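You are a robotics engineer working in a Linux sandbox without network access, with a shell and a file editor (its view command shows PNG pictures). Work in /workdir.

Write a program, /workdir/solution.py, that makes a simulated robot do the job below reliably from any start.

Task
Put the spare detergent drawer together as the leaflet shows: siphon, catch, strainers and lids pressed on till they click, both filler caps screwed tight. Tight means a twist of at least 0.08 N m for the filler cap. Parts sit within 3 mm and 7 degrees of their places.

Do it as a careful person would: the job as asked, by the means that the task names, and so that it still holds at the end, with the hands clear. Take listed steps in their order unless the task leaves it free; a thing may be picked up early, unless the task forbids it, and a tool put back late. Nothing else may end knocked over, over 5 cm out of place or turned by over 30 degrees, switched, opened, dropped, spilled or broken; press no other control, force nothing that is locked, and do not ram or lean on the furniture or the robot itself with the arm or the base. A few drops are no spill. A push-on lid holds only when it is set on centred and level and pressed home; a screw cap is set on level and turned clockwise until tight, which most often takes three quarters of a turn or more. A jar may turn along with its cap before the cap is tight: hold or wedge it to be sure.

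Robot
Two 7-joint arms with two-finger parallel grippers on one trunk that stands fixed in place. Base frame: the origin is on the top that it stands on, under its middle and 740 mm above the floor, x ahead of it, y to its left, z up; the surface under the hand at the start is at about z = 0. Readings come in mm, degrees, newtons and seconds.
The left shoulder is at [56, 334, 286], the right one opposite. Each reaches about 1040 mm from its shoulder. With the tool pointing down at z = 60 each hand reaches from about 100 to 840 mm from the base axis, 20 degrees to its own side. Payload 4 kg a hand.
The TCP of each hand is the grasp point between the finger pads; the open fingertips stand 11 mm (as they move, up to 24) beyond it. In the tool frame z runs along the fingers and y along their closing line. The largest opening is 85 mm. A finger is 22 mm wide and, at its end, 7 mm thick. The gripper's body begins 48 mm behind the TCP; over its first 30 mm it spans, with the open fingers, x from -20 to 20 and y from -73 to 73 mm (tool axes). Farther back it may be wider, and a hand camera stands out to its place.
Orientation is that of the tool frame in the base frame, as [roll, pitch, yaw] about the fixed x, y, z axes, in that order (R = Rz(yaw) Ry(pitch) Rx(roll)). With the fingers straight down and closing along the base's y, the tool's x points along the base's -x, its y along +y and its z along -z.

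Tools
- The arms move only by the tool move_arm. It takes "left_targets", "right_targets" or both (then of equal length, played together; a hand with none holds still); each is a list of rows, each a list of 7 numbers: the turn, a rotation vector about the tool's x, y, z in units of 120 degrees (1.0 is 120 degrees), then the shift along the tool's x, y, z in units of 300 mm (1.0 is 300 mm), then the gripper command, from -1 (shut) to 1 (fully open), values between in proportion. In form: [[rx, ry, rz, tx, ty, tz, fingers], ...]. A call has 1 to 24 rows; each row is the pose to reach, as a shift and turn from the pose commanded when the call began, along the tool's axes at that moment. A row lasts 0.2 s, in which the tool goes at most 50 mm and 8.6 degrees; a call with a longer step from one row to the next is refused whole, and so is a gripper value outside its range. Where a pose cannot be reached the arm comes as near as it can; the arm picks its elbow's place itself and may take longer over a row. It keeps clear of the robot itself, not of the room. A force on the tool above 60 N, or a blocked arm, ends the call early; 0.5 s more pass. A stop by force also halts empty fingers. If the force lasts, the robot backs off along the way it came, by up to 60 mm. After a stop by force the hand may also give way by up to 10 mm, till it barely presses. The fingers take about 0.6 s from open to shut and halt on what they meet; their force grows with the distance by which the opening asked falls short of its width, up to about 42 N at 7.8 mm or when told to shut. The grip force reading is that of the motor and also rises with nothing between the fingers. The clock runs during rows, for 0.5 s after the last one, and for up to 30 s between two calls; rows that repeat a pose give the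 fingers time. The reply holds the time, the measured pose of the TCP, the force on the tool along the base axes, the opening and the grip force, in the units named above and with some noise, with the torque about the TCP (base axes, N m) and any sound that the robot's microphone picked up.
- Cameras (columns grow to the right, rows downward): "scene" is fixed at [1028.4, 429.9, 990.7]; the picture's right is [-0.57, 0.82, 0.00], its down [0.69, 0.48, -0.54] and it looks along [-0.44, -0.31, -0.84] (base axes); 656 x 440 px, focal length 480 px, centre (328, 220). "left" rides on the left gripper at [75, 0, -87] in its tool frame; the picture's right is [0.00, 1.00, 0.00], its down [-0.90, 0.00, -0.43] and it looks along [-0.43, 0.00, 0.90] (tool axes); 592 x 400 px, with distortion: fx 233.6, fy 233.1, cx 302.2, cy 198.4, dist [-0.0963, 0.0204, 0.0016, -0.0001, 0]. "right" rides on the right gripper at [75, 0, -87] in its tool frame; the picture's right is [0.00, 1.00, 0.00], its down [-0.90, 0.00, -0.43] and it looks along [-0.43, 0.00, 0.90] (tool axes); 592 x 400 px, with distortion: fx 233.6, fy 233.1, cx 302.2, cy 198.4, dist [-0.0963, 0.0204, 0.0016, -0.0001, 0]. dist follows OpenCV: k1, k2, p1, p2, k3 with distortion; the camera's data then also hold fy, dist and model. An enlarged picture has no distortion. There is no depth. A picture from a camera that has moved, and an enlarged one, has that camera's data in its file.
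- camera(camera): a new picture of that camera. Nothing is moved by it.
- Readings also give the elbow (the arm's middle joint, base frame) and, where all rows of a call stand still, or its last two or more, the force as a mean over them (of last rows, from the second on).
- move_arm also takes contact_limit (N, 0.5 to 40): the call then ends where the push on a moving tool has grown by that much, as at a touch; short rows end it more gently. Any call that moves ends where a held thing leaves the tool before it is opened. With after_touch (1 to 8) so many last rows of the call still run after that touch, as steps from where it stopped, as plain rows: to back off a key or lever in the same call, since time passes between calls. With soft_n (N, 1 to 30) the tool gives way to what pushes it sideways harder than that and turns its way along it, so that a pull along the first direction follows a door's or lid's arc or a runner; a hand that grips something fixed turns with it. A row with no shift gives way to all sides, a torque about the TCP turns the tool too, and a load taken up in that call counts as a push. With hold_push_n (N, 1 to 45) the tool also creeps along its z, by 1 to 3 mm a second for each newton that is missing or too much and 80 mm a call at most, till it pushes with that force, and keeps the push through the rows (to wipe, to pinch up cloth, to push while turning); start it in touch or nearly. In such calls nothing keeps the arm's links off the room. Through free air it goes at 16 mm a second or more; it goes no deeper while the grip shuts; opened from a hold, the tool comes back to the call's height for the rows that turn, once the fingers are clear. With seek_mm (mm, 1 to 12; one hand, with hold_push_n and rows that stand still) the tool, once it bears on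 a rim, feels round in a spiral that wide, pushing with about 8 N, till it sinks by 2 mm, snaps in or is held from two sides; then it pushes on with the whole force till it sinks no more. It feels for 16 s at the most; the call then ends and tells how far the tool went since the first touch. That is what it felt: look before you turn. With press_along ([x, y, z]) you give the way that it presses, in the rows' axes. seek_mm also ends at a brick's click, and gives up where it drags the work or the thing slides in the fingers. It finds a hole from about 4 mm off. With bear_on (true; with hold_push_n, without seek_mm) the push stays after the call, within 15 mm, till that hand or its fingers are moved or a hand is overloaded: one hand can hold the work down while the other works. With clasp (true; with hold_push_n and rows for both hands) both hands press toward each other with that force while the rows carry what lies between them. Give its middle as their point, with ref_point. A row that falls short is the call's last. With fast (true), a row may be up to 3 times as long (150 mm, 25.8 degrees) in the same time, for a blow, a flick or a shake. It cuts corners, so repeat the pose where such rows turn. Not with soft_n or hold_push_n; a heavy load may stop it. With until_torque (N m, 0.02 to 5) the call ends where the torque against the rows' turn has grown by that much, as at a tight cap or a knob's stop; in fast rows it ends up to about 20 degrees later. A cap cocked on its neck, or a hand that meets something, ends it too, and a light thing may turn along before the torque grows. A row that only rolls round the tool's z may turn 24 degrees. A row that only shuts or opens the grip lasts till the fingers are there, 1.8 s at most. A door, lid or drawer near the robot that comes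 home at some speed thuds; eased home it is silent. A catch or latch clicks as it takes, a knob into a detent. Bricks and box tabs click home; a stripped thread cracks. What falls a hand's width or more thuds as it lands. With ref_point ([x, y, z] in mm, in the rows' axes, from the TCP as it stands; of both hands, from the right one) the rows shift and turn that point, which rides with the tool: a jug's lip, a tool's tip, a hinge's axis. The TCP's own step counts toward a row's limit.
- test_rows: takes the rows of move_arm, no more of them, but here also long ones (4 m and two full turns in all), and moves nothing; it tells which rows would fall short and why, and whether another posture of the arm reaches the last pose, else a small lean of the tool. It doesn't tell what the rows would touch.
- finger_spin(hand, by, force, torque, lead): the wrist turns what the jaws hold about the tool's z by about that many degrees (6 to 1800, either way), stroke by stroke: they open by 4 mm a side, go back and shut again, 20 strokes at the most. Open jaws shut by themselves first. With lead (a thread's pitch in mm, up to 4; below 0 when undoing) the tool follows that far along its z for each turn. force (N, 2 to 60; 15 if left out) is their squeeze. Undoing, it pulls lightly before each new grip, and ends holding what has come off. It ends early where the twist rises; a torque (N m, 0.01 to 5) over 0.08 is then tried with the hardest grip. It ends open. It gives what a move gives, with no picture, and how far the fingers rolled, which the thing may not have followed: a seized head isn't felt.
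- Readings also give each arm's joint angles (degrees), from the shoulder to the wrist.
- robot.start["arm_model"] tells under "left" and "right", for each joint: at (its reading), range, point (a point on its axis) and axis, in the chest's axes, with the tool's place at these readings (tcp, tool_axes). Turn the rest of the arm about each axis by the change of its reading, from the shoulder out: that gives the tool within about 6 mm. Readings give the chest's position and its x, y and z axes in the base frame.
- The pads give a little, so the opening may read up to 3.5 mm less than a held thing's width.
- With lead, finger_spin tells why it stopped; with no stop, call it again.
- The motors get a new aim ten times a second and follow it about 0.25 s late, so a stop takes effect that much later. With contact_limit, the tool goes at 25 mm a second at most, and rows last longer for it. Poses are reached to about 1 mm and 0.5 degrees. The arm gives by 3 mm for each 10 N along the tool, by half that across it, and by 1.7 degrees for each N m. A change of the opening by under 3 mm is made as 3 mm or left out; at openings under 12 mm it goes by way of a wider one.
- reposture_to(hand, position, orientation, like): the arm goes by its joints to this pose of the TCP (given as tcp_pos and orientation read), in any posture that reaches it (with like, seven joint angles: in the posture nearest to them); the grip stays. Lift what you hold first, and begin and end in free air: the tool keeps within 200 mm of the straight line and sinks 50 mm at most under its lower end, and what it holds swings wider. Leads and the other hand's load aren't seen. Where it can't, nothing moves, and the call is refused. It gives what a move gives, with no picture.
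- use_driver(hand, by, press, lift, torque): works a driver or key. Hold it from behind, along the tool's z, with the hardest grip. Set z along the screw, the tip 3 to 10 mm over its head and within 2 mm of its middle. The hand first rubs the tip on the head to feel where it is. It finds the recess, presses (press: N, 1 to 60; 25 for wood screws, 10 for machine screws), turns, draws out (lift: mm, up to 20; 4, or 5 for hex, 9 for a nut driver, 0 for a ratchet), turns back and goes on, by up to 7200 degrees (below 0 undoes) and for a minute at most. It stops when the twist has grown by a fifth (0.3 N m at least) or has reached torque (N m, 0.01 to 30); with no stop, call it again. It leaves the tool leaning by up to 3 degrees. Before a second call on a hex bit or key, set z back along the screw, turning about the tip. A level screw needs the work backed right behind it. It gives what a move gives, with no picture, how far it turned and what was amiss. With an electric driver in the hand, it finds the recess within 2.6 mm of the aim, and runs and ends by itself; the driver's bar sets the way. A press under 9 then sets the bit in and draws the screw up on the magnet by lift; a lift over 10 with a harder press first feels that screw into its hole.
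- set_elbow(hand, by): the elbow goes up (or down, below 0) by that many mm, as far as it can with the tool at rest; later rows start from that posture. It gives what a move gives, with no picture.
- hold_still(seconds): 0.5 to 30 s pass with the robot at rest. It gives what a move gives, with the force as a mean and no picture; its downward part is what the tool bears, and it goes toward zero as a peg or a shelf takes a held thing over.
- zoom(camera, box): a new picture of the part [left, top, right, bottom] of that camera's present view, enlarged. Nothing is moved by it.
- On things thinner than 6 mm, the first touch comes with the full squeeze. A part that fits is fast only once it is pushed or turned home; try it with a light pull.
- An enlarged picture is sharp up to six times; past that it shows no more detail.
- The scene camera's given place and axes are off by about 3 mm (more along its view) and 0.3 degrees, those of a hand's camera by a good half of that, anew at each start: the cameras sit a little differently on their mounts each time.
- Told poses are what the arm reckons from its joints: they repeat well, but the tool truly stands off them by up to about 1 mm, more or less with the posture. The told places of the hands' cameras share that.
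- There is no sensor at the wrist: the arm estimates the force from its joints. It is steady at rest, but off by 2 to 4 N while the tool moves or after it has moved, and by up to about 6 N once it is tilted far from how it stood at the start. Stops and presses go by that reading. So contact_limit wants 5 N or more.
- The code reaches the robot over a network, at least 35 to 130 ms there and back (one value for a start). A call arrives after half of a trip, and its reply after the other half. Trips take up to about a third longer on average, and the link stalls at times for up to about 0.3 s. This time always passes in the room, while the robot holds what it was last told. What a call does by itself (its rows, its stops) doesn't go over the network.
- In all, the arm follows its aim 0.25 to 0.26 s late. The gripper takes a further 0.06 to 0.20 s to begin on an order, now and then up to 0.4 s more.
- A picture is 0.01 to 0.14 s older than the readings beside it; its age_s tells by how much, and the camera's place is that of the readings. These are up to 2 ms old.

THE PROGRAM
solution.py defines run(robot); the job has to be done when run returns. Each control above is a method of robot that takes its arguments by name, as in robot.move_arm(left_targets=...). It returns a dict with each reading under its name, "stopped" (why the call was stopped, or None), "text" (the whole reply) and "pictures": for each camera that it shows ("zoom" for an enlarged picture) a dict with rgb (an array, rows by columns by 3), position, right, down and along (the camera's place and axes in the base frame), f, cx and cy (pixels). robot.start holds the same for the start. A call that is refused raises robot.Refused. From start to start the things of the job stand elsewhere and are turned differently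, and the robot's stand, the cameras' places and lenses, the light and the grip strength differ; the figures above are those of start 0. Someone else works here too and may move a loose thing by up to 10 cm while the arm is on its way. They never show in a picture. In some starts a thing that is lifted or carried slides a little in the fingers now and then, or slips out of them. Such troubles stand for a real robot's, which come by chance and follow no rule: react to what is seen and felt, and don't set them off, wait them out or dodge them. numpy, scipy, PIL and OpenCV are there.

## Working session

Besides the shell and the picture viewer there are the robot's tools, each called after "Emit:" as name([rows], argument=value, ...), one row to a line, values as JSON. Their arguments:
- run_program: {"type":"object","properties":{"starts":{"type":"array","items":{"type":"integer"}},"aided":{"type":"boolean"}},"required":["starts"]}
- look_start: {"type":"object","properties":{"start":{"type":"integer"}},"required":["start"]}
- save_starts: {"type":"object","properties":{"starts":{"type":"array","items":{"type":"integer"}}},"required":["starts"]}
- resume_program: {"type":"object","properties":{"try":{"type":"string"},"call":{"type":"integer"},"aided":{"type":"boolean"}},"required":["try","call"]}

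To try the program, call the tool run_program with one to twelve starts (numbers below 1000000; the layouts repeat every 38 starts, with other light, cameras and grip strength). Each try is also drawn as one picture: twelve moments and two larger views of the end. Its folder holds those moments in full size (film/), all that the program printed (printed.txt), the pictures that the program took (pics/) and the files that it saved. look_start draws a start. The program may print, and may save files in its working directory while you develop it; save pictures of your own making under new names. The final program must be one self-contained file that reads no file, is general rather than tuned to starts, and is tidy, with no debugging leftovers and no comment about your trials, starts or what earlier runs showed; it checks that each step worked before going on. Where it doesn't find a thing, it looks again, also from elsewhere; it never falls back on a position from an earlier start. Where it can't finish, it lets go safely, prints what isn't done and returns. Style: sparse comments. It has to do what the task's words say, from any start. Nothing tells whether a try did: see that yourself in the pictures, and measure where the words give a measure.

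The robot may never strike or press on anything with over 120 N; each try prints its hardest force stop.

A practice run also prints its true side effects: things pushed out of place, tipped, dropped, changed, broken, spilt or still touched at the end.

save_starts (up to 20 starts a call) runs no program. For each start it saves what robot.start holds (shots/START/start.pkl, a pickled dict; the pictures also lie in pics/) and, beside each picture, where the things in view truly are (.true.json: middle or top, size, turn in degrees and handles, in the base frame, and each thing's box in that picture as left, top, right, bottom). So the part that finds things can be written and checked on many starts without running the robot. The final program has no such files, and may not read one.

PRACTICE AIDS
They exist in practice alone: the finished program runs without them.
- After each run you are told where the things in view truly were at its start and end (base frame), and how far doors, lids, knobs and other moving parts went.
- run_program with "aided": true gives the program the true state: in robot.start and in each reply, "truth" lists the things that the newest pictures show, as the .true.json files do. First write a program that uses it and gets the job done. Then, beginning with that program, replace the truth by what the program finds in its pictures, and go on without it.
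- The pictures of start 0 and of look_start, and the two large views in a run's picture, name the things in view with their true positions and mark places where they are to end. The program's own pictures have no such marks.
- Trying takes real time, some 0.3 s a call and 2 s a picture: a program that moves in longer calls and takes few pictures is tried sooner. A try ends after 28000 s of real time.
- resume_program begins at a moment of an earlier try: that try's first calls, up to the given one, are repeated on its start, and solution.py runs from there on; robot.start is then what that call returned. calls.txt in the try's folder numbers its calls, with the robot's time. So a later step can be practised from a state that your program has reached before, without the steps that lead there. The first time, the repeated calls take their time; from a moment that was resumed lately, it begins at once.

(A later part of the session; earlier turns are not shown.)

```bash
cd /workdir && ./ep 049_start1 499 1000 130| head -50; echo; ./ep 049_start17 862 1070 130 | head -40; echo;  ./ep 049_start5 1142 1680 130 | head -50
```

```text
 499.6 DROP detergent tank from [378.5 -30.6 127.8] by [-19.4  14.7  30.6]
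 502.2   TROUBLE the detergent tank has slipped from the right hand
 502.2 #374 recover detergent tank
 502.2 #374 search
 505.5    scan right detergent t:0.98
 505.5   LIES detergent ta [392.4 -21.4  68.9] tilt 131 TRUE ([392.0, -22.0, 70.0], 49, [19.0, 121.0])
 505.5 #385 take detergent tank cost 15 left
 523.2    scan left detergent t:+0.84 d=[-0.5 -0.7  1.2] a=180
 523.2   LIES detergent ta [391.9 -22.1  70.1] tilt 48 TRUE ([392.0, -22.0, 70.0], 49, [19.0, 121.0])
 523.2 #399 take detergent tank cost 6 left
 540.8    scan left detergent t:+0.82 d=[-0.1  1.3 -7.3] a=68
 540.8   LIES detergent ta [391.7 -20.8  62.8] tilt 115 TRUE ([392.0, -22.0, 70.0], 49, [19.0, 121.0])
 540.8 #416 take detergent tank cost 15 left
 562.7    scan left detergent t:+0.83 d=[-1.5 -3.4  3.1] a=13
 562.7   LIES detergent ta [390.2 -24.2  65.9] tilt 128 TRUE ([392.0, -22.0, 70.0], 49, [19.0, 121.0])
 562.7 #430 take detergent tank cost 15 left
 579.9    scan left detergent t:+0.76 d=[1.1 1.  3.2] a=81
 579.9   LIES detergent ta [391.3 -23.2  69.1] tilt 48 TRUE ([392.0, -22.0, 70.0], 49, [19.0, 121.0])
 579.9 #444 take detergent tank cost 6 left
 600.8    scan left detergent t:+0.75 d=[ 0.5 -2.6 -1.7] a=80
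 600.8   LIES detergent ta [391.8 -25.8  67.4] tilt 127 TRUE ([392.0, -22.0, 70.0], 49, [19.0, 121.0])
 600.8 #463 take detergent tank cost 15 left
 620.8    scan left detergent t:-4.07 d=[ -6.    2.2 -10.9] a=9
 620.8   LIES detergent ta [385.8 -23.6  56.5] tilt 136 TRUE ([392.0, -22.0, 70.0], 49, [19.0, 121.0])
 620.8 #477 take detergent tank cost 15 left
 635.6    scan left detergent t:-0.16 d=[ 5.2  0.2 12.8] a=88
 635.6   LIES detergent ta [391.1 -23.5  69.3] tilt 48 TRUE ([392.0, -22.0, 70.0], 49, [19.0, 121.0])
 635.6 #490 take detergent tank cost 6 left
 656.6    scan left detergent t:+0.77 d=[-0.  -0.  -0.1] a=0
 675.7    fit67 low s=0.75 w=0.68 d=[ 0.1 -0.1  0.4]
 681.9   TROUBLE the fingers closed to 3 mm on the detergent tank
 681.9 #514 recover detergent tank
 683.0   LIES detergent ta [391.2 -23.6  69.6] tilt 49 TRUE ([392.0, -22.0, 70.0], 49, [19.0, 121.0])
 683.0 #515 take detergent tank cost 6 left
 686.4    scan left detergent t:-0.60 d=[31.5 -7.4 -4. ] a=53
 686.4   LIES detergent ta [422.7 -31.   65.6] tilt 102 TRUE ([408.0, -13.0, 70.0], 47, [19.0, 121.0])
 686.4 #525 take detergent tank cost 15 left
 709.8    scan left detergent t:-0.21 d=[-19.2  27.3   4. ] a=24
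 709.8   LIES detergent ta [403.5  -3.7  69.6] tilt 125 TRUE ([408.0, -13.0, 70.0], 47, [19.0, 121.0])
 709.8 #541 take detergent tank cost 15 left
 726.8    scan left detergent t:-0.01 d=[  4.7 -10.7  -0.8] a=80
 726.8   LIES detergent ta [408.2 -14.4  68.8] tilt 47 TRUE ([408.0, -13.0, 70.0], 47, [19.0, 121.0])
 726.8 #558 take detergent tank cost 6 left
 746.4    scan left detergent t:+0.71 d=[ 0.  -0.1  0.2] a=0
 767.1    fit68 low s=0.85 w=0.81 d=[-0.2  0.   0.3]
 772.9   TROUBLE the fingers closed to 3 mm on the detergent tank
 772.9 #581 recover detergent tank
 773.7   LIES detergent ta [408.  -14.5  69.2] tilt 47 TRUE ([408.0, -13.0, 70.0], 47, [19.0, 121.0])
 773.7 #582 take detergent tank cost 7 left
 776.5    scan left detergent t:-0.73 d=[17.7  5.8 -0.8] a=1

 862.2 DROP detergent tank from [461.3 206.6 128.2] by [  2.2 -29.   15.4]
 865.0   TROUBLE the detergent tank has slipped from the left hand
 865.0 #796 recover detergent tank
 865.0 #796 search
 867.8    scan left detergent t:0.86
 867.8   LIES detergent ta [472.  216.8  69.1] tilt 133 TRUE ([470.0, 218.0, 70.0], 44, [19.0, 122.0])
 867.8 #808 take detergent tank cost 15 left
 884.6    scan left detergent t:+0.79 d=[ 0.5 -0.6 -1.5] a=175
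 884.6   LIES detergent ta [472.6 216.2  67.6] tilt 41 TRUE ([470.0, 218.0, 70.0], 44, [19.0, 122.0])
 884.6 #822 take detergent tank cost 5 left
 901.0    scan left detergent t:+0.70 d=[-0.2  0.3 -0.3] a=0
 919.2    fit49 low s=0.85 w=0.72 d=[-0.8  0.2  2.9]
 925.6   TROUBLE the fingers closed to 3 mm on the detergent tank
 925.6 #840 recover detergent tank
 926.4   LIES detergent ta [471.6 216.7  70.3] tilt 45 TRUE ([470.0, 218.0, 70.0], 44, [19.0, 122.0])
 926.4 #841 take detergent tank cost 4 left
 928.7    scan left detergent t:-1.78 d=[25.5 18.7  2.6] a=55
 928.7   LIES detergent ta [497.  235.4  72.8] tilt 99 TRUE ([485.0, 234.0, 70.0], 45, [19.0, 121.0])
 928.7 #852 take detergent tank cost 14 left
 945.2    scan left detergent t:-0.09 d=[-10.9  -2.6  -3.8] a=54
 945.2   LIES detergent ta [486.1 232.8  69. ] tilt 45 TRUE ([485.0, 234.0, 70.0], 45, [19.0, 121.0])
 945.2 #867 take detergent tank cost 4 left
 964.3    scan left detergent t:+0.52 d=[ 0.1 -0.1  0.3] a=0
 982.2    fit50 low s=0.87 w=0.78 d=[0.3 0.1 0.6]
 988.2   TROUBLE the fingers closed to 3 mm on the detergent tank
 988.2 #885 recover detergent tank
 989.0   LIES detergent ta [486.5 232.8  69.9] tilt 45 TRUE ([485.0, 234.0, 70.0], 45, [19.0, 121.0])
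 989.0 #886 take detergent tank cost 5 left
 991.2    scan left detergent t:-0.35 d=[17.3 24.3  2. ] a=54
 991.2   LIES detergent ta [503.8 257.1  71.9] tilt 99 TRUE ([501.0, 250.0, 70.0], 46, [19.0, 121.0])
 991.2 #898 take detergent tank cost 19 left
1016.5    scan left detergent t:-0.12 d=[-1.7 -8.1 -2.6] a=54
1016.5   LIES detergent ta [502.1 249.   69.3] tilt 46 TRUE ([501.0, 250.0, 70.0], 46, [19.0, 121.0])
1016.5 #912 take detergent tank cost 5 left
1034.0    scan left detergent t:+0.56 d=[-0.1  0.   0.1] a=0
1054.6    fit51 low s=0.89 w=0.89 d=[0.1 0.1 0.3]
1060.6   TROUBLE the fingers closed to 3 mm on the detergent tank
1060.6 #932 recover detergent tank
1061.4   LIES detergent ta [502.1 249.2  69.7] tilt 45 TRUE ([501.0, 250.0, 70.0], 46, [19.0, 121.0])
1061.4 #933 take detergent tank cost 4 left

1142.5 DROP softener tank from [ 367.5 -147.4  128.4] by [ 11.6 -28.5  13.6]
1145.2   TROUBLE the softener tank has slipped from the right hand
1145.2 #921 recover softener tank
1145.2 #921 search
1151.3    scan left softener ta:0.79 powder flap:+0.22 d=[ 14.6 -20.8  -4.4] a=132
1151.3   LIES softener tan [ 402.1 -159.7   74.3] tilt 0 TRUE ([403.0, -160.0, 75.0], 0, [45.0, 105.0])
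1151.3 #943 take softener tank cost 4 right
1174.0    scan right softener ta:+0.82 d=[ 0.3 -0.1  1.5] a=0
1186.3    fit69 low s=0.83 w=0.83 d=[ 0.7 -0.5 -0.4]
1192.0 #966 insert softener tank
1206.6   TROUBLE the softener tank sticks on its way in
1206.6 #981 recover softener tank
1209.1 #983 insert softener tank
1211.5 #988 set_down softener tank cost 19 right
1228.6   LIES softener tan [120. 180.  30.] tilt 0 TRUE None
1228.6 #994 take softener tank cost 6 right
1242.7    scan right softener ta:+0.79 d=[-0.8  1.9  0. ] a=0
1254.2    fit83 low s=0.81 w=0.81 d=[ 0.3 -0.1 -0. ]
1259.3 #1015 insert softener tank
1279.9   TROUBLE the softener tank sticks on its way in
1279.9 #1031 recover softener tank
1282.2 #1033 insert softener tank
1284.7 #1038 set_down softener tank cost 22 right
1290.8   TROUBLE the right hand has no free way
1290.8 #1041 recover softener tank
1292.2 #1042 set_down softener tank cost 22 right
1310.6   LIES softener tan [120. 180.  30.] tilt 0 TRUE ([121.0, 182.0, 131.0], 0, [100.0, 161.0])
1310.6 #1049 take softener tank cost 8 right
1324.3    scan right softener ta:+0.87 d=[-0.1  0.3  0. ] a=0
1333.8    fit96 low s=0.88 w=0.88 d=[ 0.1  0.  -0.2]
1339.1 #1066 insert softener tank
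1358.3   TROUBLE the softener tank sticks on its way in
1358.3 #1082 recover softener tank
1360.7 #1084 insert softener tank
1362.7 #1089 insert softener tank
1367.3 #1094 insert softener tank
1381.3   TROUBLE the softener tank sticks on its way in
1381.3 #1109 recover softener tank
1383.6 #1111 set_down softener tank cost 23 right
1400.1   LIES softener tan [120. 180.  30.] tilt 0 TRUE ([120.0, 180.0, 131.0], 0, [101.0, 161.0])
1400.1 #1117 take softener tank cost 8 left
1411.5    scan left softener ta:-0.20 d=[-12.8   7.7  -0.1] a=1
1411.5   LIES softener tan [107.2 187.7  29.9] tilt 0 TRUE ([109.0, 187.0, 30.0], 0, [0.0, 60.0])
1411.5 #1131 take softener tank cost 8 right
1434.2    scan right softener ta:+0.78 d=[ 2.5 -0.9  0.1] a=0
1447.0    fit118 low s=0.75 w=0.75 d=[-0.5  1.  -0.1]
1452.5 #1150 insert softener tank
1463.4   TROUBLE the right hand did not arrive: stopped in row 4 (right hand): the force on the tool changed by as much as was ask
1463.4 #1161 recover softener tank
1466.5 #1163 insert softener tank
```

```bash
cd /workdir && python3 mont.py /tmp/m.png 2 1 runs/049_start1/fit067.jpg runs/049_start1/fit068.jpg runs/049_start17/fit049.jpg runs/049_start17/fit050.jpg
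```

```text
(no output)
```

View /tmp/m.png

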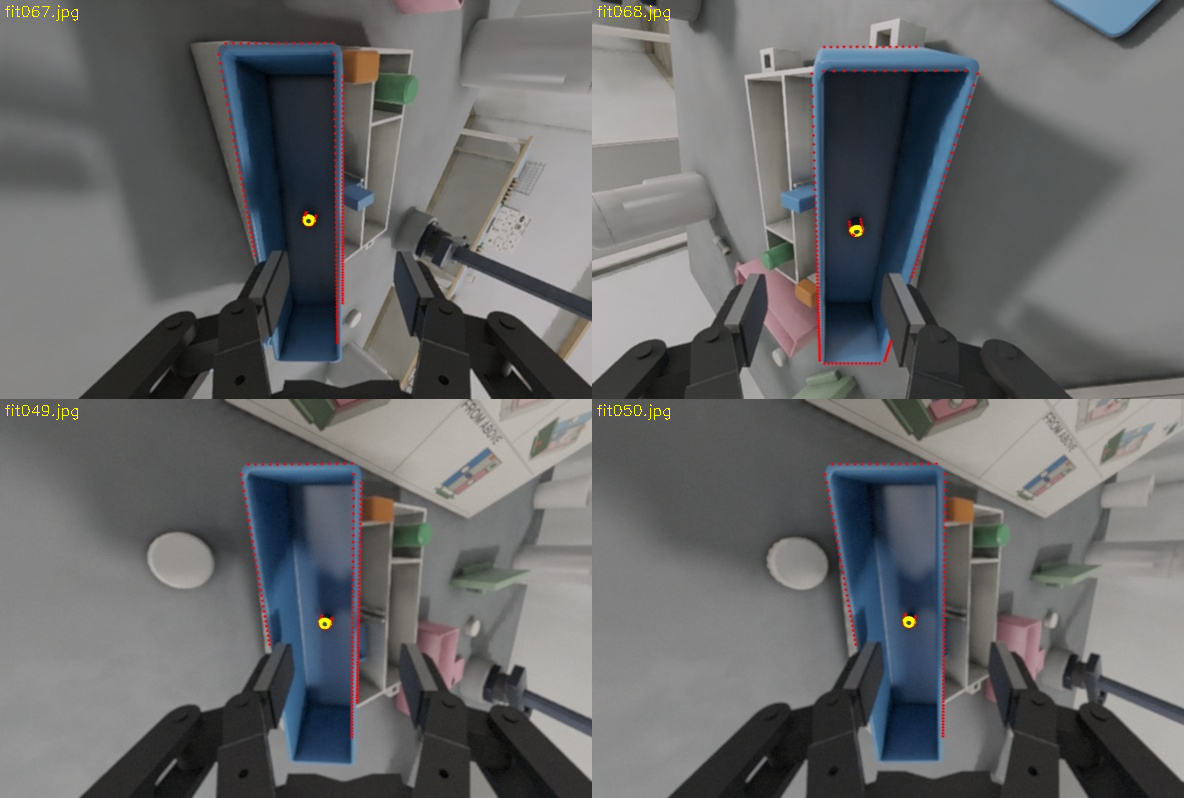

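```bash
cd /workdir && ./ep 049_start5 54 580 120| head -42; echo; ./ep 049_start21 57 560 120 | head -42; echo;  ./ep 049_start17 56 300 120 | head -20;  echo; ./ep 049_start13 2921 3000 120 | head -20
```

```text
  54.1 DROP powder flap from [ 386.4 -202.5  129.5] by [26.5  6.8 16. ]
  56.8   TROUBLE the powder flap has slipped from the right hand
  56.8 #84 recover powder flap
  56.8 #84 search
  59.6    scan right
  73.2    scan left
  80.7    scan right
  89.5    scan left
 101.5    scan right
 115.4    scan left
 136.8    scan right
 141.2    scan right
 151.8    scan right
 156.0    scan right
 159.3    scan right
 165.0    scan right
 183.8    scan right
 200.4    scan left
 206.9    scan left
 211.8    scan left
 211.8   TROUBLE not found: powder flap
 211.8 #206 recover powder flap
 211.8 #206 search
 218.2    scan left
 226.7    scan left
 234.1    scan left
 241.2    scan left
 248.2    scan left
 253.9    scan right
 260.2    scan left
 264.1    scan right
 267.6    scan left
 274.3    scan right
 283.1    scan right
 287.6    scan right
 295.5    scan right
 309.0    scan left
 325.0    scan right
 333.4    scan right
 333.4   TROUBLE not found: powder flap
 333.4 #311 recover powder flap
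 333.4 #311 search

  57.1 DROP powder flap from [272.  -20.5 129.9] by [-97.1  41.6   6.7]
  60.4   TROUBLE the powder flap has slipped from the left hand
  60.4 #78 recover powder flap
  60.4 #78 search
  63.7    scan left
  74.2    scan right
  85.9    scan right powder flap:0.22
 103.1    scan left
 112.7    scan left powder flap:0.22
 125.6    scan left
 134.5    scan right
 151.2    scan left powder flap:0.31
 167.7    scan right powder flap:LOST
 184.0    scan left
 200.8    scan left
 205.1    scan right
 211.5   TROUBLE the left hand has no free way
 214.7    scan left
 222.9    scan left
 241.0    scan right
 241.0   TROUBLE not found: powder flap
 241.0 #240 recover powder flap
 241.0 #240 search
 260.5    scan right
 270.0    scan right
 281.1    scan left
 294.6    scan left
 307.3    scan right powder flap:0.22
 330.5    scan left
 343.6    scan left
 364.5    scan right
 374.7    scan right
 382.4    scan right powder flap:0.27
 397.7    scan right powder flap:-0.06 d=[ 10.7 -29.5 -46.5] a=56
 414.4    scan right powder flap:LOST
 441.9    scan left
 452.0    scan right
 457.6    scan right
 474.5    scan right
 474.5   TROUBLE not found: powder flap
 474.5 #397 recover powder flap
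 474.5 #397 search

  56.7 DROP powder flap from [417.6 170.6 129.7] by [ 37.3 -48.5  31.6]
  59.5   TROUBLE the powder flap has slipped from the left hand
  59.5 #91 recover powder flap
  59.5 #91 search
  64.7    scan right powder flap:0.60
  64.7 #101 work_free powder flap
  77.4    scan left powder flap:+0.53 d=[ 1.2  1.  -0. ] a=0
  94.7    scan left powder flap:-0.53 d=[ 8.1 -6.8 -0. ] a=0
  94.7 #128 work_free powder flap
 104.2    scan left powder flap:+0.50 d=[ 0.  -0.1 -0. ] a=0
 121.2    scan left powder flap:+0.69 d=[-1.3  0.8 -1.4] a=3
 121.2 #153 work_free powder flap
 130.5    scan left powder flap:+0.48 d=[-0.1  0.3  1.4] a=3
 148.1    scan left powder flap:-1.69 d=[ 8.9 -7.3 -0. ] a=0
 148.1 #179 work_free powder flap
 157.4    scan left powder flap:+0.50 d=[ 0.2 -0.1 -0. ] a=0
 174.8    scan left powder flap:+0.66 d=[-1.8  1.3 -1.8] a=3
 174.8 #206 work_free powder flap
 184.6    scan left powder flap:+0.47 d=[-0.1  0.5  1.8] a=3
 202.2    scan left powder flap:-1.61 d=[ 8.5 -6.1  0. ] a=0

2921.5 DROP drawer front from [170.8 343.3 134.7] by [17.  -1.8  1.3]
2923.7   TROUBLE the drawer front has slipped from the right hand
2923.7 #2016 recover drawer front
2923.7 #2016 search
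2927.2    scan right drawer fron:0.66
2927.2 #2032 work_free drawer front
2941.5    scan right drawer fron:+0.64 d=[0.1 0.1 0.5] a=0
2966.7    scan right drawer fron:-0.63 d=[  0.6 -10.8  -0. ] a=0
2966.7 #2069 work_free drawer front
2966.7   TROUBLE the drawer front is wedged in
2966.7 #2069 recover drawer front
2982.7 #2070 work_free drawer front
2982.7   TROUBLE the drawer front is wedged in
2982.7 #2070 recover drawer front
2982.7 #2070 work_free drawer front
2982.7   TROUBLE the drawer front is wedged in
2982.7 #2070 recover drawer front
2982.7 #2070 work_free drawer front
2982.7   TROUBLE the drawer front is wedged in
2982.7 #2070 recover drawer front
```

```bash
cd /workdir && cat > dev/crops.py <<'EOF'
# crops round a point from the whole pictures of a try: RUN a b x y z half [n]
exec(open('/workdir/dev/replay.py').read())
ims=[]
for spec in sys.argv[1:]:
    R,a,b,x,y,z,h,n=spec.split(','); R='/workdir/runs/'+R; P=np.array([float(x),float(y),float(z)]); mine=[]
    for g in groups(R,int(a),int(b)):
        try: v=View(pic(R,g[0]))
        except Exception as e: continue
        u=v.project(P[None])[0]; r=int(float(h)*v.f/np.linalg.norm(v.eye-P))
        im=cv2.copyMakeBorder(np.clip(v.rgb,0,255).astype(np.uint8)[:,:,::-1],r,r,r,r,cv2.BORDER_CONSTANT)
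        if v.inside(u[None],10)[0] and len(mine)<int(n):
            x,y=u.astype(int)+r; c=cv2.resize(im[y-r:y+r,x-r:x+r],(200,200),interpolation=cv2.INTER_CUBIC).copy(); cv2.putText(c,str(g[0]),(2,14),0,.5,(0,255,255),1); mine.append(c)
    ims+=mine
sheet(ims,6,1)
EOF
python3 dev/crops.py 049_start5,84,206,342,-146,37,70,6 049_start21,78,240,278,6,41,70,6 049_start17,91,200,398,186,13,70,6 049_start13,2016,2072,149,354,26,130,3
```

```text
(no output)
```

View /tmp/m.png

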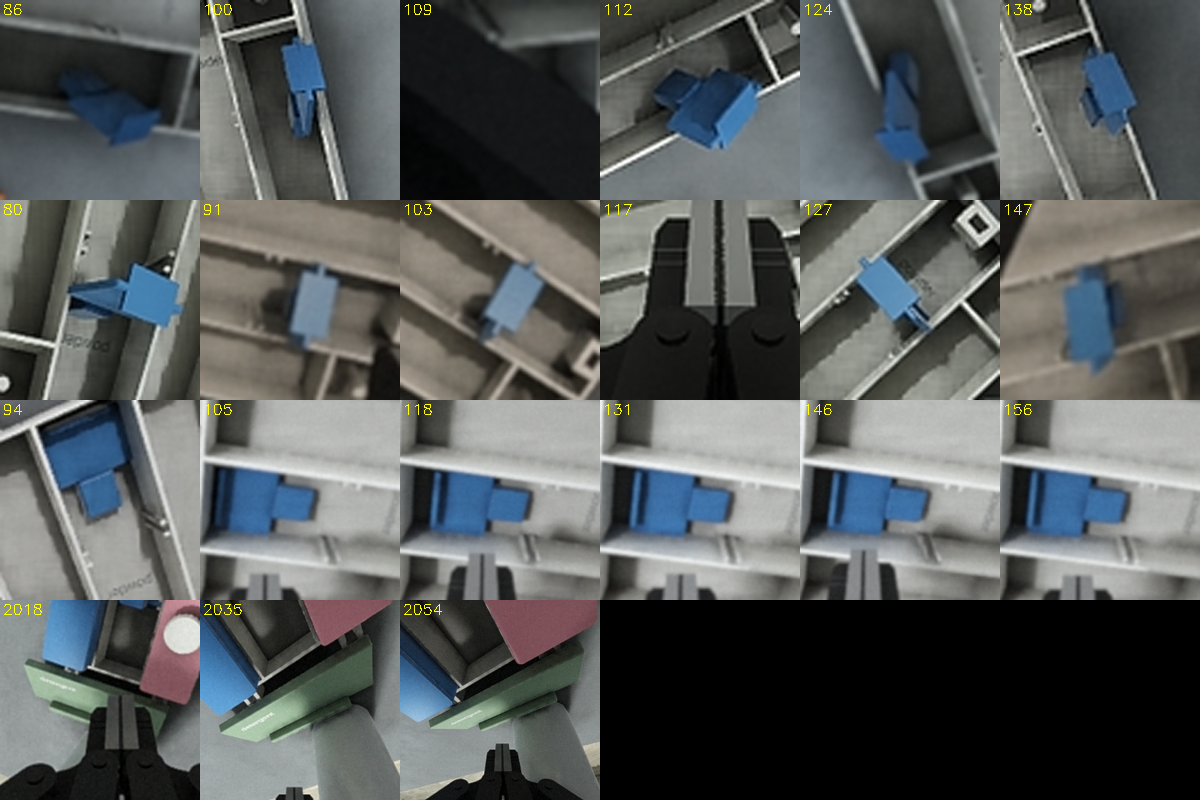

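```bash
cd /workdir && cat > /tmp/x.py <<'EOF'
def run(robot):
    job=Job(robot); job.survey(); tray=job.tray; p=job.parts[3]
    best=None
    for hand in job.hands:
        for yaw in (90,270):
            T=tray.T@pose(turn(Z,yaw)@turn(Y,180),(-56.25,0,120)); c,q=job.room.postures(hand,T[None])
            if best is None or c[0]<best[0]: best=(c[0],hand,yaw,q[0])
    _,hand,yaw,q=best
    def tool(h,w): return tray.T@pose(turn(Z,yaw)@turn(Y,180),(-56.25,0,h+fingertip(w)))
    job.travel(hand,tool(100,0),q)
    for w in (0,14,20,24,28,32,36):
        hand.grip(w); job.check_drawer(hand,p); hand.move(tool(48,w)); 
        r=hand.feel(tool(2,w),2,contact_limit=5)
        print(w,hand.opening,'tip z %.1f'%(hand.T[2,3]-fingertip(hand.opening)),'aside',(inverse(tray.T)@hand.T)[:2,3].round(1),hand.force,bool(r['stopped']))
        hand.move(tool(100,w))
EOF
python3 dev/build.py dev/spy.py /tmp/x.py
```

```text
(no output)
```

Emit:
run_program(starts=[25], aided=true)

```text
start 25: the program ran to its end; ended at 84 s after 106 calls; force stops 0; side effects: none; picture: runs/050_start25/film.png
truly, at the start (base frame, mm): detergent drawer tray middle [325.0, 0.0, 23.0], turned -90.0 degrees; powder flap middle [337.0, 378.0, 32.0], turned 4.0 degrees; drawer front middle [435.0, -226.0, 37.0], turned 16.0 degrees; detergent tank middle [304.0, 150.0, 30.0], turned -90.0 degrees; softener tank middle [422.0, -441.0, 30.0], turned -74.0 degrees; siphon cap middle [267.0, -229.0, 11.0], turned 138.0 degrees; release catch middle [394.0, 275.0, 9.0], turned 69.0 degrees; strainer middle [469.0, 132.0, 9.0], turned 80.0 degrees; detergent tank lid middle [255.0, 278.0, 11.0], turned -83.0 degrees; filler cap middle [120.0, 1.0, 8.0], turned -14.0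 degrees; strainer middle [459.0, -133.0, 9.0], turned 69.0 degrees; softener tank lid middle [248.0, -133.0, 11.0], turned 95.0 degrees; filler cap middle [510.0, -331.0, 8.0], turned -170.0 degrees; leaflet middle [615.0, 80.0, 133.0], turned -89.0 degrees; catch block middle [428.0, 330.0, 9.0], turned -90.0 degrees; dish brush middle [648.0, 530.0, 20.0], turned -82.0 degrees
truly, at the end (base frame, mm): detergent drawer tray middle [325.0, 1.0, 23.0], turned -90.0 degrees; powder flap middle [337.0, 378.0, 32.0], turned 4.0 degrees; drawer front middle [435.0, -226.0, 37.0], turned 16.0 degrees; detergent tank middle [304.0, 150.0, 30.0], turned -90.0 degrees; siphon cap middle [267.0, -229.0, 11.0], turned 138.0 degrees; release catch middle [394.0, 275.0, 9.0], turned 69.0 degrees; strainer middle [469.0, 132.0, 9.0], turned 80.0 degrees; detergent tank lid middle [255.0, 278.0, 11.0], turned -83.0 degrees; filler cap middle [120.0, 1.0, 8.0], turned -14.0 degrees; strainer middle [459.0, -133.0, 9.0], turned 69.0 degrees; softener tank lid middle [248.0, -133.0, 11.0], turned 95.0 degrees; filler cap middle [510.0, -331.0, 8.0], turned -170.0 degrees; leaflet middle [615.0, 80.0, 133.0], turned -89.0 degrees; catch block middle [428.0, 330.0, 9.0], turned -90.0 degrees
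0 0.0 tip z 3.8 aside [-56.    0.3] [1.  0.  1.2] True
14 14.1 tip z 4.8 aside [-56.5   0.2] [0.2 0.4 1.7] True
20 19.9 tip z 6.2 aside [-56.4  -0.6] [ 0.  -0.2  3.7] True
24 23.1 tip z 12.2 aside [-56.4  -0.3] [ 0.5 -0.6  1.6] True
28 27.9 tip z 38.8 aside [-55.6   0.2] [-0.2 -0.2  1.7] True
32 31.9 tip z 38.7 aside [-56.6   0. ] [0.7 0.6 0.7] True
36 35.9 tip z 39.2 aside [-56.6   0.6] [ 0.2 -1.   1.9] True
```

```bash
cd /workdir && cat > /tmp/p4.py <<'EOF'
import sys; sys.path.insert(0,'/workdir/dev')
from sub import *
sub('src/f_plan.py','''class Room:
''','''def raised(tools, height):
    """Tool poses lifted by a height, on a way that is square to the fingers' closing line."""
    up = Z - tools[..., :3, 1] * tools[..., 2:3, 1]
    return shifted(tools, np.asarray(height)[..., None] * up / up[..., 2:])


class Room:
''','room.postures(hand, shifted(tools[live], rise[live][:, None] * Z), tools[live])','room.postures(hand, raised(tools[live], rise[live]), tools[live])')
sub('src/i_job.py','boxes = hand.boxes().at(shifted(np.tile(tool, (len(heights), 1, 1)), heights[:, None] * Z))','boxes = hand.boxes().at(raised(np.tile(tool, (len(heights), 1, 1)), heights))',
'return shifted(lying() @ take.grasps.poses[i], height * Z)','return raised(lying() @ take.grasps.poses[i], height)',
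'return shifted(leg.target @ give.turn[0] @ inverse(part.local), height * Z)','return raised(leg.target @ give.turn[0] @ inverse(part.local), height)')
EOF
python3 /tmp/p4.py; grep -n "def shifted" -A5 src/a_geometry.py; cat > /tmp/d.py <<'EOF'
exec(open('/workdir/dev/replay.py').read())
job=state('runs/049_start13/state0909.pkl'); tray=job.tray; rng=np.random.default_rng(0)
for k,stage,bays in ((0,0,(0,1,2)),(1,1,(0,1,2)),(2,2,(0,1,2)),(6,6,(1,)),(9,9,(1,))):
    for j,q in enumerate(job.parts):
        if j<stage: q.put(q.home,q.parent); q.fast=True
        else: q.forget()
    p=job.parts[k]; obst=job.room.obstacles(p); n=ok=0; res={}
    while n<60:
        b=rng.choice(bays); rest=p.kind.rests[{0:1,1:rng.choice([0,0,1]),2:0,6:0,9:rng.choice([0,1])}[k]]
        T=tray.T@pose(turn(Z,rng.uniform(0,360)),((b-1)*56.25+rng.uniform(-20,20),rng.uniform(-90,90),3.9))@rest
        if p.shape.boxes.at(shifted(T,3*Z)).gap(obst)[0]<-1.2: continue
        p.put(T); n+=1; f=feasible([Offers(job.room,h,p,T,p.kind.grasps,squeeze=PLAY-LEAST_PLAY) for h in job.hands]); res.setdefault(int(b),[]).append(f)
    print(p.name,len(p.kind.grasps.costs),{b:f'{sum(v)}/{len(v)}' for b,v in sorted(res.items())})
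EOF
OPENBLAS_NUM_THREADS=1 python3 /tmp/d.py
```

```text
53:def shifted(T, by):
54-    out = T.copy()
55-    out[..., :3, 3] += by
56-    return out
57-
58-Traceback (most recent call last):
  File "/tmp/d.py", line 6, in <module>
    else: q.forget()
          ~~~~~~~~^^
  File "/tmp/all.py", line 527, in forget
    self.last_seen = self.middle
                     ^^^^^^^^^^^
  File "/tmp/all.py", line 506, in middle
    return apply(self.T, self.shape.middle)
                 ^^^^^^
  File "/tmp/all.py", line 498, in T
    return self.local if self.base is None else self.base.T @ self.local
                                                ~~~~~~~~~~~~^~~~~~~~~~~~
ValueError: matmul: Input operand 0 does not have enough dimensions (has 0, gufunc core with signature (n?,k),(k,m?)->(n?,m?) requires 1)
```

```bash
cd /workdir && sed -i 's/else: q.forget()/else: q.base=q.local=None; q.fast=False/' /tmp/d.py; export OPENBLAS_NUM_THREADS=1; python3 /tmp/d.py; cat > /tmp/p5.py <<'EOF'
import sys; sys.path.insert(0,'/workdir/dev')
from sub import *
sub('src/b_parts.py','''    return Kind(shape, blue, 2, (-Z, (0, -12, 1)), [(faces, Y, Z, (44,)), (sides, X, Z, (44,), (0,), 0.3),
                                                    (sides, X, Y, (-4.5,), (0,), 0.5)])
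''','''    return Kind(shape, blue, 2, (-Z, (0, -12, 1)), [
        (faces, Y, Z, (44,)), (sides, X, Z, (44,), (0,), 0.3), (sides, X, Y, (-4.5,), (0,), 0.5),
        ((20, 10, (0, 64)), Z, Y, (-1,), (0,), AWKWARD, 30), ((36, 22, (0, 4)), Y, -Z, (-12,), (0,), AWKWARD, 45)])
''','''(stem, X, -Z, (3,), (0,), 0, 0)])''','''(stem, X, -Z, (3,), (0,), 0, 0),
        (long_way, X, Y, (0,), (0,), AWKWARD, 15), (short_way, Y, X, (2,), (0,), AWKWARD, 15),
        (stem, X, Y, (-1.5,), (4.5,), AWKWARD, 15)])''',
'''             ((12, 12, (0, length)), Z, Y, (table,), (0,), 2)]
''','''             ((12, 12, (0, length)), Z, Y, (table,), (0,), 2),
             (line, X, Y, (-3,), (12 - length / 2, 0, length / 2 - 12), AWKWARD, 15),
             ((12, 12, (0, length)), Z, Y, (-1,), (0,), AWKWARD, 15)]
''','''(line, X, Y, (-9,))]''','''(line, X, Y, (-9,)),
             (line, X, Z, (7,), (0,), AWKWARD, 15), (line, X, -Z, (-8,), (0,), AWKWARD, 15)]''',
'''def peg(''','''AWKWARD = 7.0  # the cost of a grasp that is only for getting a part out of a tight spot


def peg(''')
EOF
python3 /tmp/p5.py; python3 /tmp/d.py
```

```text
powder flap 54 {1: '0/60'}
release catch 122 {0: '1/21', 1: '1/20', 2: '3/19'}
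siphon cap 98 {0: '12/30', 1: '0/22', 2: '5/8'}
strainer of the softener tank 102 {1: '0/60'}
filler cap of the detergent lid 54 {1: '0/60'}
Still running in the background as job /tmp/bash_jobs.1000/32992c7aeb0e (pid 16490).
```

```bash
cat /tmp/bash_jobs.1000/32992c7aeb0e/stdout
```

```text
powder flap 54 {1: '0/60'}
release catch 122 {0: '1/21', 1: '1/20', 2: '3/19'}
siphon cap 98 {0: '12/30', 1: '0/22', 2: '5/8'}
strainer of the softener tank 102 {1: '0/60'}
filler cap of the detergent lid 54 {1: '0/60'}
powder flap 78 {1: '27/60'}
release catch 140 {0: '3/21', 1: '5/20', 2: '9/19'}
siphon cap 110 {0: '17/30', 1: '0/22', 2: '5/8'}
strainer of the softener tank 114 {1: '0/60'}
filler cap of the detergent lid 60 {1: '0/60'}
```

```bash
cd /workdir && cat > /tmp/p6.py <<'EOF'
import sys; sys.path.insert(0,'/workdir/dev')
from sub import *
sub('src/b_parts.py','''        return self.local is not None
''','''        return self.local is not None and (not isinstance(self.base, Thing) or self.base.known)

    @property
    def carried(self):
        return self.base.carried if isinstance(self.base, Thing) else self.base is not None
''','''    return Kind(Shape(solids, tray_fittings().marks), cream, is_vessel=True)''',
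'''    partitions = [(((27.5 * s, 30.5 * s)[::s], 150, (10, 45)), X, Z, (22,), (-35, 35)) for s in (1, -1)]
    return Kind(Shape(solids, tray_fittings().marks), cream, zones=partitions, is_vessel=True)''')
sub('src/f_plan.py','t not in without and t.base not in self.hands]','t not in without and not t.carried]',
'''    def has_room(self, T):
        return self.part.shape.boxes.at(T).gap(self.room.obstacles(self.part))[0] > 12
''','''    def has_room(self, T, gap=12):
        return self.part.shape.boxes.at(T).gap(self.room.obstacles(self.part))[0] > gap
''','if part.base in self.room.hands else','if part.carried else')
between('src/f_plan.py','    def pouring(self):','','''    def pouring(self):
        """A leg that ends with a vessel tipped over one end, its lip just above a free spot."""
        lip = pose(p=-self.part.shape.high * (0, 1, 1))
        for pitch in (140, 125):
            poses = [pose(turn(Z, yaw) @ turn(X, -pitch), spot + 30 * Z) @ lip
                     for spot in self.free_spots() for yaw in range(0, 360, 30)]
            if leg := best_leg(self.carry(T, 86) for T in poses if self.has_room(T)):
                return leg
        raise Trouble(f'the {self.part.name} cannot be emptied')
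''')
sub('src/h_sight.py','[t for t in self.things if not t.known] + doubtful','[t for t in self.things if t.local is None] + doubtful',
'built = [t for t in self.things if t.fast or t is self.tray]','built = [t for t in self.things if t is self.tray or t.fast and (t.parent.fast or t.parent is self.tray)]')
sub('src/i_job.py','''        if part.base is None:
            self.scan(hand, hand.look(), [part])
        if not part.known or''','''        if part.base is None and part is not self.tray:
            self.scan(hand, hand.look(), [part])
        if not part.known or''')
between('src/i_job.py','    def persist(self','    def withdraw(self):','''    def find_again(self, part, failures=0):
        part.tumbled = True
        centre, radius = (self.tray.middle, 450) if part.last_seen is None else (part.last_seen, 130)
        self.search([part], centre * (1, 1, 0), radius + 50 * failures, (200, 330), [])

    def persist(self, part, step, done):
        """Repeat a step with a part until something is done, in other ways where it fails."""
        failures = 0
        for count in range(40):
            if done():
                return
            try:
                if not part.known:
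                    self.find_again(part, failures)
                step(part, Planner(self.room, part, failures + count // 8))
            except Trouble:
                failures += 1
                if failures > 12:
                    raise
                self.recover(part)
        raise Trouble(f'the {part.name} does not get to its place')

    def follow(self, part, leg):
        if not part.carried:
            self.take(part, leg)
        elif leg.meeting:
            self.hand_over(part, leg.meeting)
        elif leg.target is not None:
            self.set_down(part, leg)
        else:
            self.insert(part, leg.give)

    def toward_seat(self, part, planner):
        if not part.carried and not planner.can_seat():
            self.slide_drawer()
        elif feasible(planner.takes):
            self.follow(part, planner.next_leg(part.carried and part.mishaps > 1))
        elif vessel := self.vessel_round(part, part.T):
            self.get_out(part, vessel)
        else:
            self.work_free(part, planner)

    def toward_table(self, part, planner):
        if feasible(planner.takes):
            self.follow(part, planner.next_leg(by_table=True))
        else:
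            self.work_free(part, planner)

    def put_aside(self, part):
        part.fast = False
        self.persist(part, self.toward_table,
                     lambda: part.known and not part.carried and not self.tray.encloses(part.middle))

    def get_out(self, part, vessel):
        """Get a part out of a tank or the tray that it has fallen into; once the lids are on, the tanks stay in."""
        if part.joint == 'screw':
            self.put_aside(self.parts[0])
            return self.put_aside(part)
        for thing in self.parts:
            if thing.base is vessel and thing.joint == 'loose':
                self.put_aside(thing)
        seated, stood = vessel.fast, vessel.T

        def put_back(_, planner):
            leg = planner.has_room(stood, 0) and planner.carry(stood)
            self.set_down(vessel, leg or planner.next_leg(by_table=True))

        part.forget()
        vessel.fast, vessel.content = False, part
        self.persist(vessel, self.pour, lambda: vessel.content is None)
        if not seated:
            with contextlib.suppress(Trouble):
                self.find_again(part)
            self.persist(vessel, put_back, lambda: not vessel.carried)

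    def pour(self, vessel, planner):
        leg, hand = planner.pouring(), vessel.base
        if not vessel.carried:
            return self.take(vessel, leg)
        lip = apply(leg.target, vessel.shape.high * (0, 1, 1))

        def tool(less, height):
            tipped = twisted(leg.target, np.r_[height * Z, np.radians(less) * leg.target[:3, 0]], lip)
            return tipped @ leg.give.turn[0] @ inverse(vessel.local)

        self.travel(hand, tool(60, TRAVEL + 30), leg.give.q[0], tool(0, 0))
        for less in (60, 30, 0):
            hand.approach(tool(less, less / 3))
        for _ in range(3):
            hand.move(tool(0, 15))
            hand.move(tool(0, 0))
        hand.move(tool(0, 30), 3)
        vessel.content.last_seen, vessel.content = lip, None
        self.rise(hand)

    def next_part(self):
        return next((part for part in self.parts if not part.fast), None)

    def assemble(self):
        """Bring the parts to their places in the leaflet's order, also those that had to come out again."""
        for _ in range(3 * len(self.parts)):
            if part := self.next_part():
                self.persist(part, self.toward_seat, lambda: self.next_part() is not part)

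''')
sub('src/i_job.py','''        for part in job.parts:
            job.bring(part)
''','''        job.assemble()
''')
sub('dev/e9.py',"'bring'","'assemble'")
sub('dev/spy.py',"'empty',","'get_out','put_aside',")
EOF
python3 /tmp/p6.py; cat dev/e16.py dev/e5.py; cat > /tmp/e.py <<'EOF'
exec(open('/workdir/dev/replay.py').read())
for path in ('049_start21/state0504','049_start13/state0909','049_start17/state0101','049_start9/state0000'):
    job=state(f'runs/{path}.pkl')
    if not job.tray.known: continue
    for p in job.parts:
        if p.fast and p.joint=='loose' or p.tumbled: p.local=p.base=None; p.fast=False
    t=time.time(); g=job.tray.kind.grasps; print(len(g.costs),sorted(set(np.round(np.degrees(np.arccos(-g.poses[:,2,2]))))))
    pl=Planner(job.room,job.tray); print(feasible(pl.takes))
    try:
        leg=pl.pouring(); print(leg.cost,leg.take.hand.name,tilt_of(leg.target),leg.target[:3,3],job.tray.middle,time.time()-t)
    except Trouble: pass
EOF
OPENBLAS_NUM_THREADS=1 python3 /tmp/e.py
```

```text
def run(robot):
    job=restore(robot,STATE)
    try:
        p=[p for p in job.parts if p.tumbled and not p.fast][-1]; job.bring(p); print('OK',p.name)
    except Exception: log(traceback.format_exc()[-700:]); print('FAIL')
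def run(robot):
    job=restore(robot,STATE)
    try:
        for p in job.parts: job.bring(p)
    except Exception: log(traceback.format_exc()[-500:])
38 [np.float64(0.0), np.float64(15.0), np.float64(30.0)]
True
  TROUBLE the tray cannot be emptied
38 [np.float64(0.0), np.float64(15.0), np.float64(30.0)]
True
  TROUBLE the tray cannot be emptied
38 [np.float64(0.0), np.float64(15.0), np.float64(30.0)]
True
  TROUBLE the tray cannot be emptied
```

```bash
cd /workdir && sed -i 's/X, Z, (22,), (-35, 35))/X, Z, (26, 33), (-30, 30))/' src/b_parts.py && OPENBLAS_NUM_THREADS=1 python3 /tmp/e.py; cat > dev/e16.py <<'EOF'
# resume from a state and go on till the tumbled part is in its place
def run(robot):
    job=restore(robot,STATE)
    p=[p for p in job.parts if p.tumbled and not p.fast][-1]
    try:
        while not p.fast:
            q=job.next_part(); job.persist(q,job.toward_seat,lambda:job.next_part() is not q)
        print('OK',p.name)
    except Exception: log(traceback.format_exc()[-700:]); print('FAIL')
    pickle.dump(_ALL,open('truth.pkl','wb')); log('cpu',time.process_time())
EOF
cat > rs <<'EOF'
#!/bin/bash
# rs RUN_startN CALL MAXT : build for resuming
printf "_MAXT=$3\n" > /tmp/x.py; python3 dev/build.py dev/spy.py dev/e20.py dev/e16.py /tmp/x.py runs/$1/state$(printf %04d $2).pkl
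EOF
chmod +x rs; ./rs 049_start21 504 1200; ./ep 049_start21 558 606
```

```text
110 [np.float64(0.0), np.float64(15.0), np.float64(30.0), np.float64(45.0), np.float64(60.0)]
True
18.73100220252073 left 125.00000000000001 [330.2 -62.3 137.7] [272.2 -18.8  22.5] 1.3204824924468994
110 [np.float64(0.0), np.float64(15.0), np.float64(30.0), np.float64(45.0), np.float64(60.0)]
True
  TROUBLE the tray cannot be emptied
110 [np.float64(0.0), np.float64(15.0), np.float64(30.0), np.float64(45.0), np.float64(60.0)]
True
24.450208328285854 right 140.0 [372.3 120.  128.8] [418.6 169.9  22.5] 0.8374972343444824
 558.4   TROUBLE the left hand has no free way
 558.4 #463 recover powder flap
 558.4 FAIL powder flap time TRUE ([278.0, 6.0, 41.0], 156, [1.0, 81.0])
 558.4 #463 withdraw
 560.8 #464 take release catch cost 16 left
 565.5    scan left release cat:+0.74 d=[ 0.2 -0.8  0. ] a=0
 570.6    fit9 low s=0.83 w=0.56 d=[ 0.3 -0.3 -0.1]
 576.0 #477 hand_over release catch
```

```bash
cd /workdir && cat > /tmp/p7.py <<'EOF'
import sys; sys.path.insert(0,'/workdir/dev')
from sub import *
between('src/f_plan.py','    def free_spots(self):','    def has_room','''    def free_spots(self, obstacles, radius, count):
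        """Roomy spots on the table that both hands reach."""
        room = self.room
        footprint = Delaunay(np.array(room.table))
        spots = np.array(list(itertools.product(range(120, 640, 20), range(-440, 441, 20), [0])), float)
        spots = spots[footprint.find_simplex(spots[:, :2]) >= 0]
        space = balls(spots[:, None] + 20 * Z, 0).gap(obstacles, 150.0) - radius
        far = np.max([np.linalg.norm(spots - hand.arm.shoulder * (1, 1, 0), axis=1) for hand in room.hands], 0)
        worth = np.minimum(space, 70) - 0.4 * np.maximum(far - 480, 0)
        worth[space <= -0.5 * radius] = -np.inf
        for _ in range(count):
            spot = spots[worth.argmax()]
            worth[np.linalg.norm(spots - spot, axis=1) < 110] = -np.inf
            yield spot

''')
sub('src/f_plan.py','''        for spot, rest in itertools.product(self.free_spots(), rests):
''','''        for spot, rest in itertools.product(self.free_spots(self.room.obstacles(part), part.shape.reach, 3), rests):
''')
between('src/f_plan.py','    def pouring(self):','','''    def pouring(self, stood):
        """A leg that ends with a vessel tipped over one end, its lip just above a free spot beside where it stood."""
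        shape = self.part.shape
        spots = self.free_spots(self.room.obstacles() + shape.boxes.at(stood), 60, 8)
        for spot, pitch in itertools.product(spots, (140, 125)):
            poses = [pose(turn(Z, yaw) @ turn(X, -pitch), spot + 30 * Z) @ pose(p=-shape.high * (0, 1, 1))
                     for yaw in range(0, 360, 20)]
            if leg := best_leg(self.carry(T, 86) for T in poses if self.has_room(T)):
                return leg
        raise Trouble(f'the {self.part.name} cannot be emptied')
''')
sub('src/i_job.py','self.persist(vessel, self.pour, lambda','self.persist(vessel, lambda _, planner: self.pour(vessel, planner.pouring(stood)), lambda',
'''    def pour(self, vessel, planner):
        leg, hand = planner.pouring(), vessel.base
        if not vessel.carried:
            return self.take(vessel, leg)
        lip = apply(''','''    def pour(self, vessel, leg):
        if not vessel.carried:
            return self.take(vessel, leg)
        hand, lip = vessel.base, apply(''')
EOF
python3 /tmp/p7.py; sed -i 's/pl.pouring()/pl.pouring(job.tray.T)/' /tmp/e.py; OPENBLAS_NUM_THREADS=1 python3 /tmp/e.py;  ./rs 049_start25 $(grep -A8 "DROP strainer of the det" runs/049_start25/log.txt | grep -o "#[0-9]* work_free" | head -1 | tr -dc 0-9) 2400; grep -A12 "DROP strainer of the det" runs/049_start25/log.txt | cut -c1-120
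```

```text
110 [np.float64(0.0), np.float64(15.0), np.float64(30.0), np.float64(45.0), np.float64(60.0)]
True
18.758196885953467 left 125.00000000000001 [137.7  70.2 137.7] [272.2 -18.8  22.5] 0.8289194107055664
110 [np.float64(0.0), np.float64(15.0), np.float64(30.0), np.float64(45.0), np.float64(60.0)]
True
  TROUBLE the tray cannot be emptied
110 [np.float64(0.0), np.float64(15.0), np.float64(30.0), np.float64(45.0), np.float64(60.0)]
True
19.42229135964891 right 125.00000000000001 [319.8  23.6 137.7] [418.6 169.9  22.5] 0.8051681518554688
1243.3 DROP strainer of the detergent tank from [333.4 128.8 121.6] by [  5.4 -89.6  28.9]
1245.1   #881 move_arm  {'heard': 'thud'}
1246.3   TROUBLE the strainer of the detergent tank has slipped from the left hand
1246.3 #882 recover strainer of the detergent tank
1246.3 #882 search
1249.0    scan left strainer of:0.44
1249.0 #899 work_free strainer of the detergent tank
1249.0 #899 make_way right
1271.3    scan left strainer of:+0.45 d=[ 0.4  0.3 -0. ] a=0
1290.6   #924 hold=8 off [365.6  78.9  45.5] F [4.8 0.  9.3] M [0.18, -0.01, 0.02] o 0.0
1291.6    scan left strainer of:+0.42 d=[-6.7 -0.1  0. ] a=1
1291.6 #944 work_free strainer of the detergent tank
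1310.2    scan left strainer of:+0.41 d=[-0.1 -0.   0. ] a=0
```

```bash
cd /workdir && cat > /tmp/p8.py <<'EOF'
import sys; sys.path.insert(0,'/workdir/dev')
from sub import *
between('src/f_plan.py','    def pouring(self, stood):','','''    def pouring(self, stood):
        """A leg that ends with a vessel tipped over one end, and the place of its lip, just above a free spot."""
        shape = self.part.shape
        lips = (spot + 30 * Z for spot in self.free_spots(self.room.obstacles() + shape.boxes.at(stood), 60, 8))
        for lip, pitch, end in itertools.product(lips, (140, 125), (shape.low[1], shape.high[1])):
            tipped = pose(turn(X, -np.sign(end) * pitch)) @ pose(p=(0, -end, -shape.high[2]))
            poses = [pose(turn(Z, yaw), lip) @ tipped for yaw in range(0, 360, 20)]
            if leg := best_leg(self.carry(T, 86) for T in poses if self.has_room(T)):
                return leg, lip
        raise Trouble(f'the {self.part.name} cannot be emptied')
''')
sub('src/i_job.py','planner.pouring(stood))','*planner.pouring(stood))','def pour(self, vessel, leg):','def pour(self, vessel, leg, lip):',
'hand, lip = vessel.base, apply(leg.target, vessel.shape.high * (0, 1, 1))','hand, axis = vessel.base, unit(np.cross(leg.target[:3, 2], Z))','np.radians(less) * leg.target[:3, 0]]','np.radians(less) * axis]')
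EOF
python3 /tmp/p8.py; sed -i 's/leg=pl.pouring/leg,lip=pl.pouring/' /tmp/e.py; OPENBLAS_NUM_THREADS=1 python3 /tmp/e.py;  ./rs 049_start25 899 2400
```

```text
110 [np.float64(0.0), np.float64(15.0), np.float64(30.0), np.float64(45.0), np.float64(60.0)]
True
19.09550909523066 right 125.00000000000001 [149.2  65.2 150.8] [272.2 -18.8  22.5] 0.9388678073883057
110 [np.float64(0.0), np.float64(15.0), np.float64(30.0), np.float64(45.0), np.float64(60.0)]
True
18.87390674328697 left 125.00000000000001 [ 145.7 -125.2  150.8] [290.1 327.1  22.1] 0.9646968841552734
110 [np.float64(0.0), np.float64(15.0), np.float64(30.0), np.float64(45.0), np.float64(60.0)]
True
22.591918282306565 right 125.00000000000001 [310.8  25.2 150.8] [418.6 169.9  22.5] 0.8534433841705322
```

Emit:
resume_program(try="049_start25", call=899, aided=true)

```text
start 25: the program ran to its end; ended at 1544 s after 155 calls; force stops 1, the hardest at 60 N; side effects: none; picture: runs/051_start25/film.png
truly, at the start (base frame, mm): detergent drawer tray middle [325.0, 0.0, 23.0], turned -90.0 degrees; powder flap middle [337.0, 378.0, 32.0], turned 4.0 degrees; drawer front middle [435.0, -226.0, 37.0], turned 16.0 degrees; detergent tank middle [304.0, 150.0, 30.0], turned -90.0 degrees; softener tank middle [422.0, -441.0, 30.0], turned -74.0 degrees; siphon cap middle [267.0, -229.0, 11.0], turned 138.0 degrees; release catch middle [394.0, 275.0, 9.0], turned 69.0 degrees; strainer middle [469.0, 132.0, 9.0], turned 80.0 degrees; detergent tank lid middle [255.0, 278.0, 11.0], turned -83.0 degrees; filler cap middle [120.0, 1.0, 8.0], turned -14.0 degrees; strainer middle [459.0, -133.0, 9.0], turned 69.0 degrees; softener tank lid middle [248.0, -133.0, 11.0], turned 95.0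 degrees; filler cap middle [510.0, -331.0, 8.0], turned -170.0 degrees; leaflet middle [615.0, 80.0, 133.0], turned -89.0 degrees; catch block middle [428.0, 330.0, 9.0], turned -90.0 degrees; dish brush middle [648.0, 530.0, 20.0], turned -82.0 degrees
truly, at the end (base frame, mm): detergent drawer tray middle [330.0, 141.0, 23.0], turned -90.0 degrees; powder flap middle [328.0, 141.0, 36.0], turned 90.0 degrees; drawer front middle [435.0, -226.0, 37.0], turned 16.0 degrees; detergent tank middle [225.0, -276.0, 25.0], turned 129.0 degrees; softener tank middle [297.0, -43.0, 30.0], turned 88.0 degrees; siphon cap middle [393.0, 105.0, 53.0], turned -170.0 degrees; release catch middle [362.0, 127.0, 17.0], turned 123.0 degrees; strainer middle [460.0, 207.0, 9.0], turned 173.0 degrees; detergent tank lid middle [255.0, 278.0, 11.0], turned -83.0 degrees; filler cap middle [120.0, 1.0, 8.0], turned -14.0 degrees; strainer middle [459.0, -133.0, 9.0], turned 69.0 degrees; softener tank lid middle [248.0, -135.0, 11.0], turned 95.0 degrees; filler cap middle [510.0, -331.0, 8.0], turned -170.0 degrees; leaflet middle [615.0, 80.0, 133.0], turned -89.0 degrees; catch block middle [428.0, 330.0, 9.0], turned -90.0 degrees
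FAIL
```

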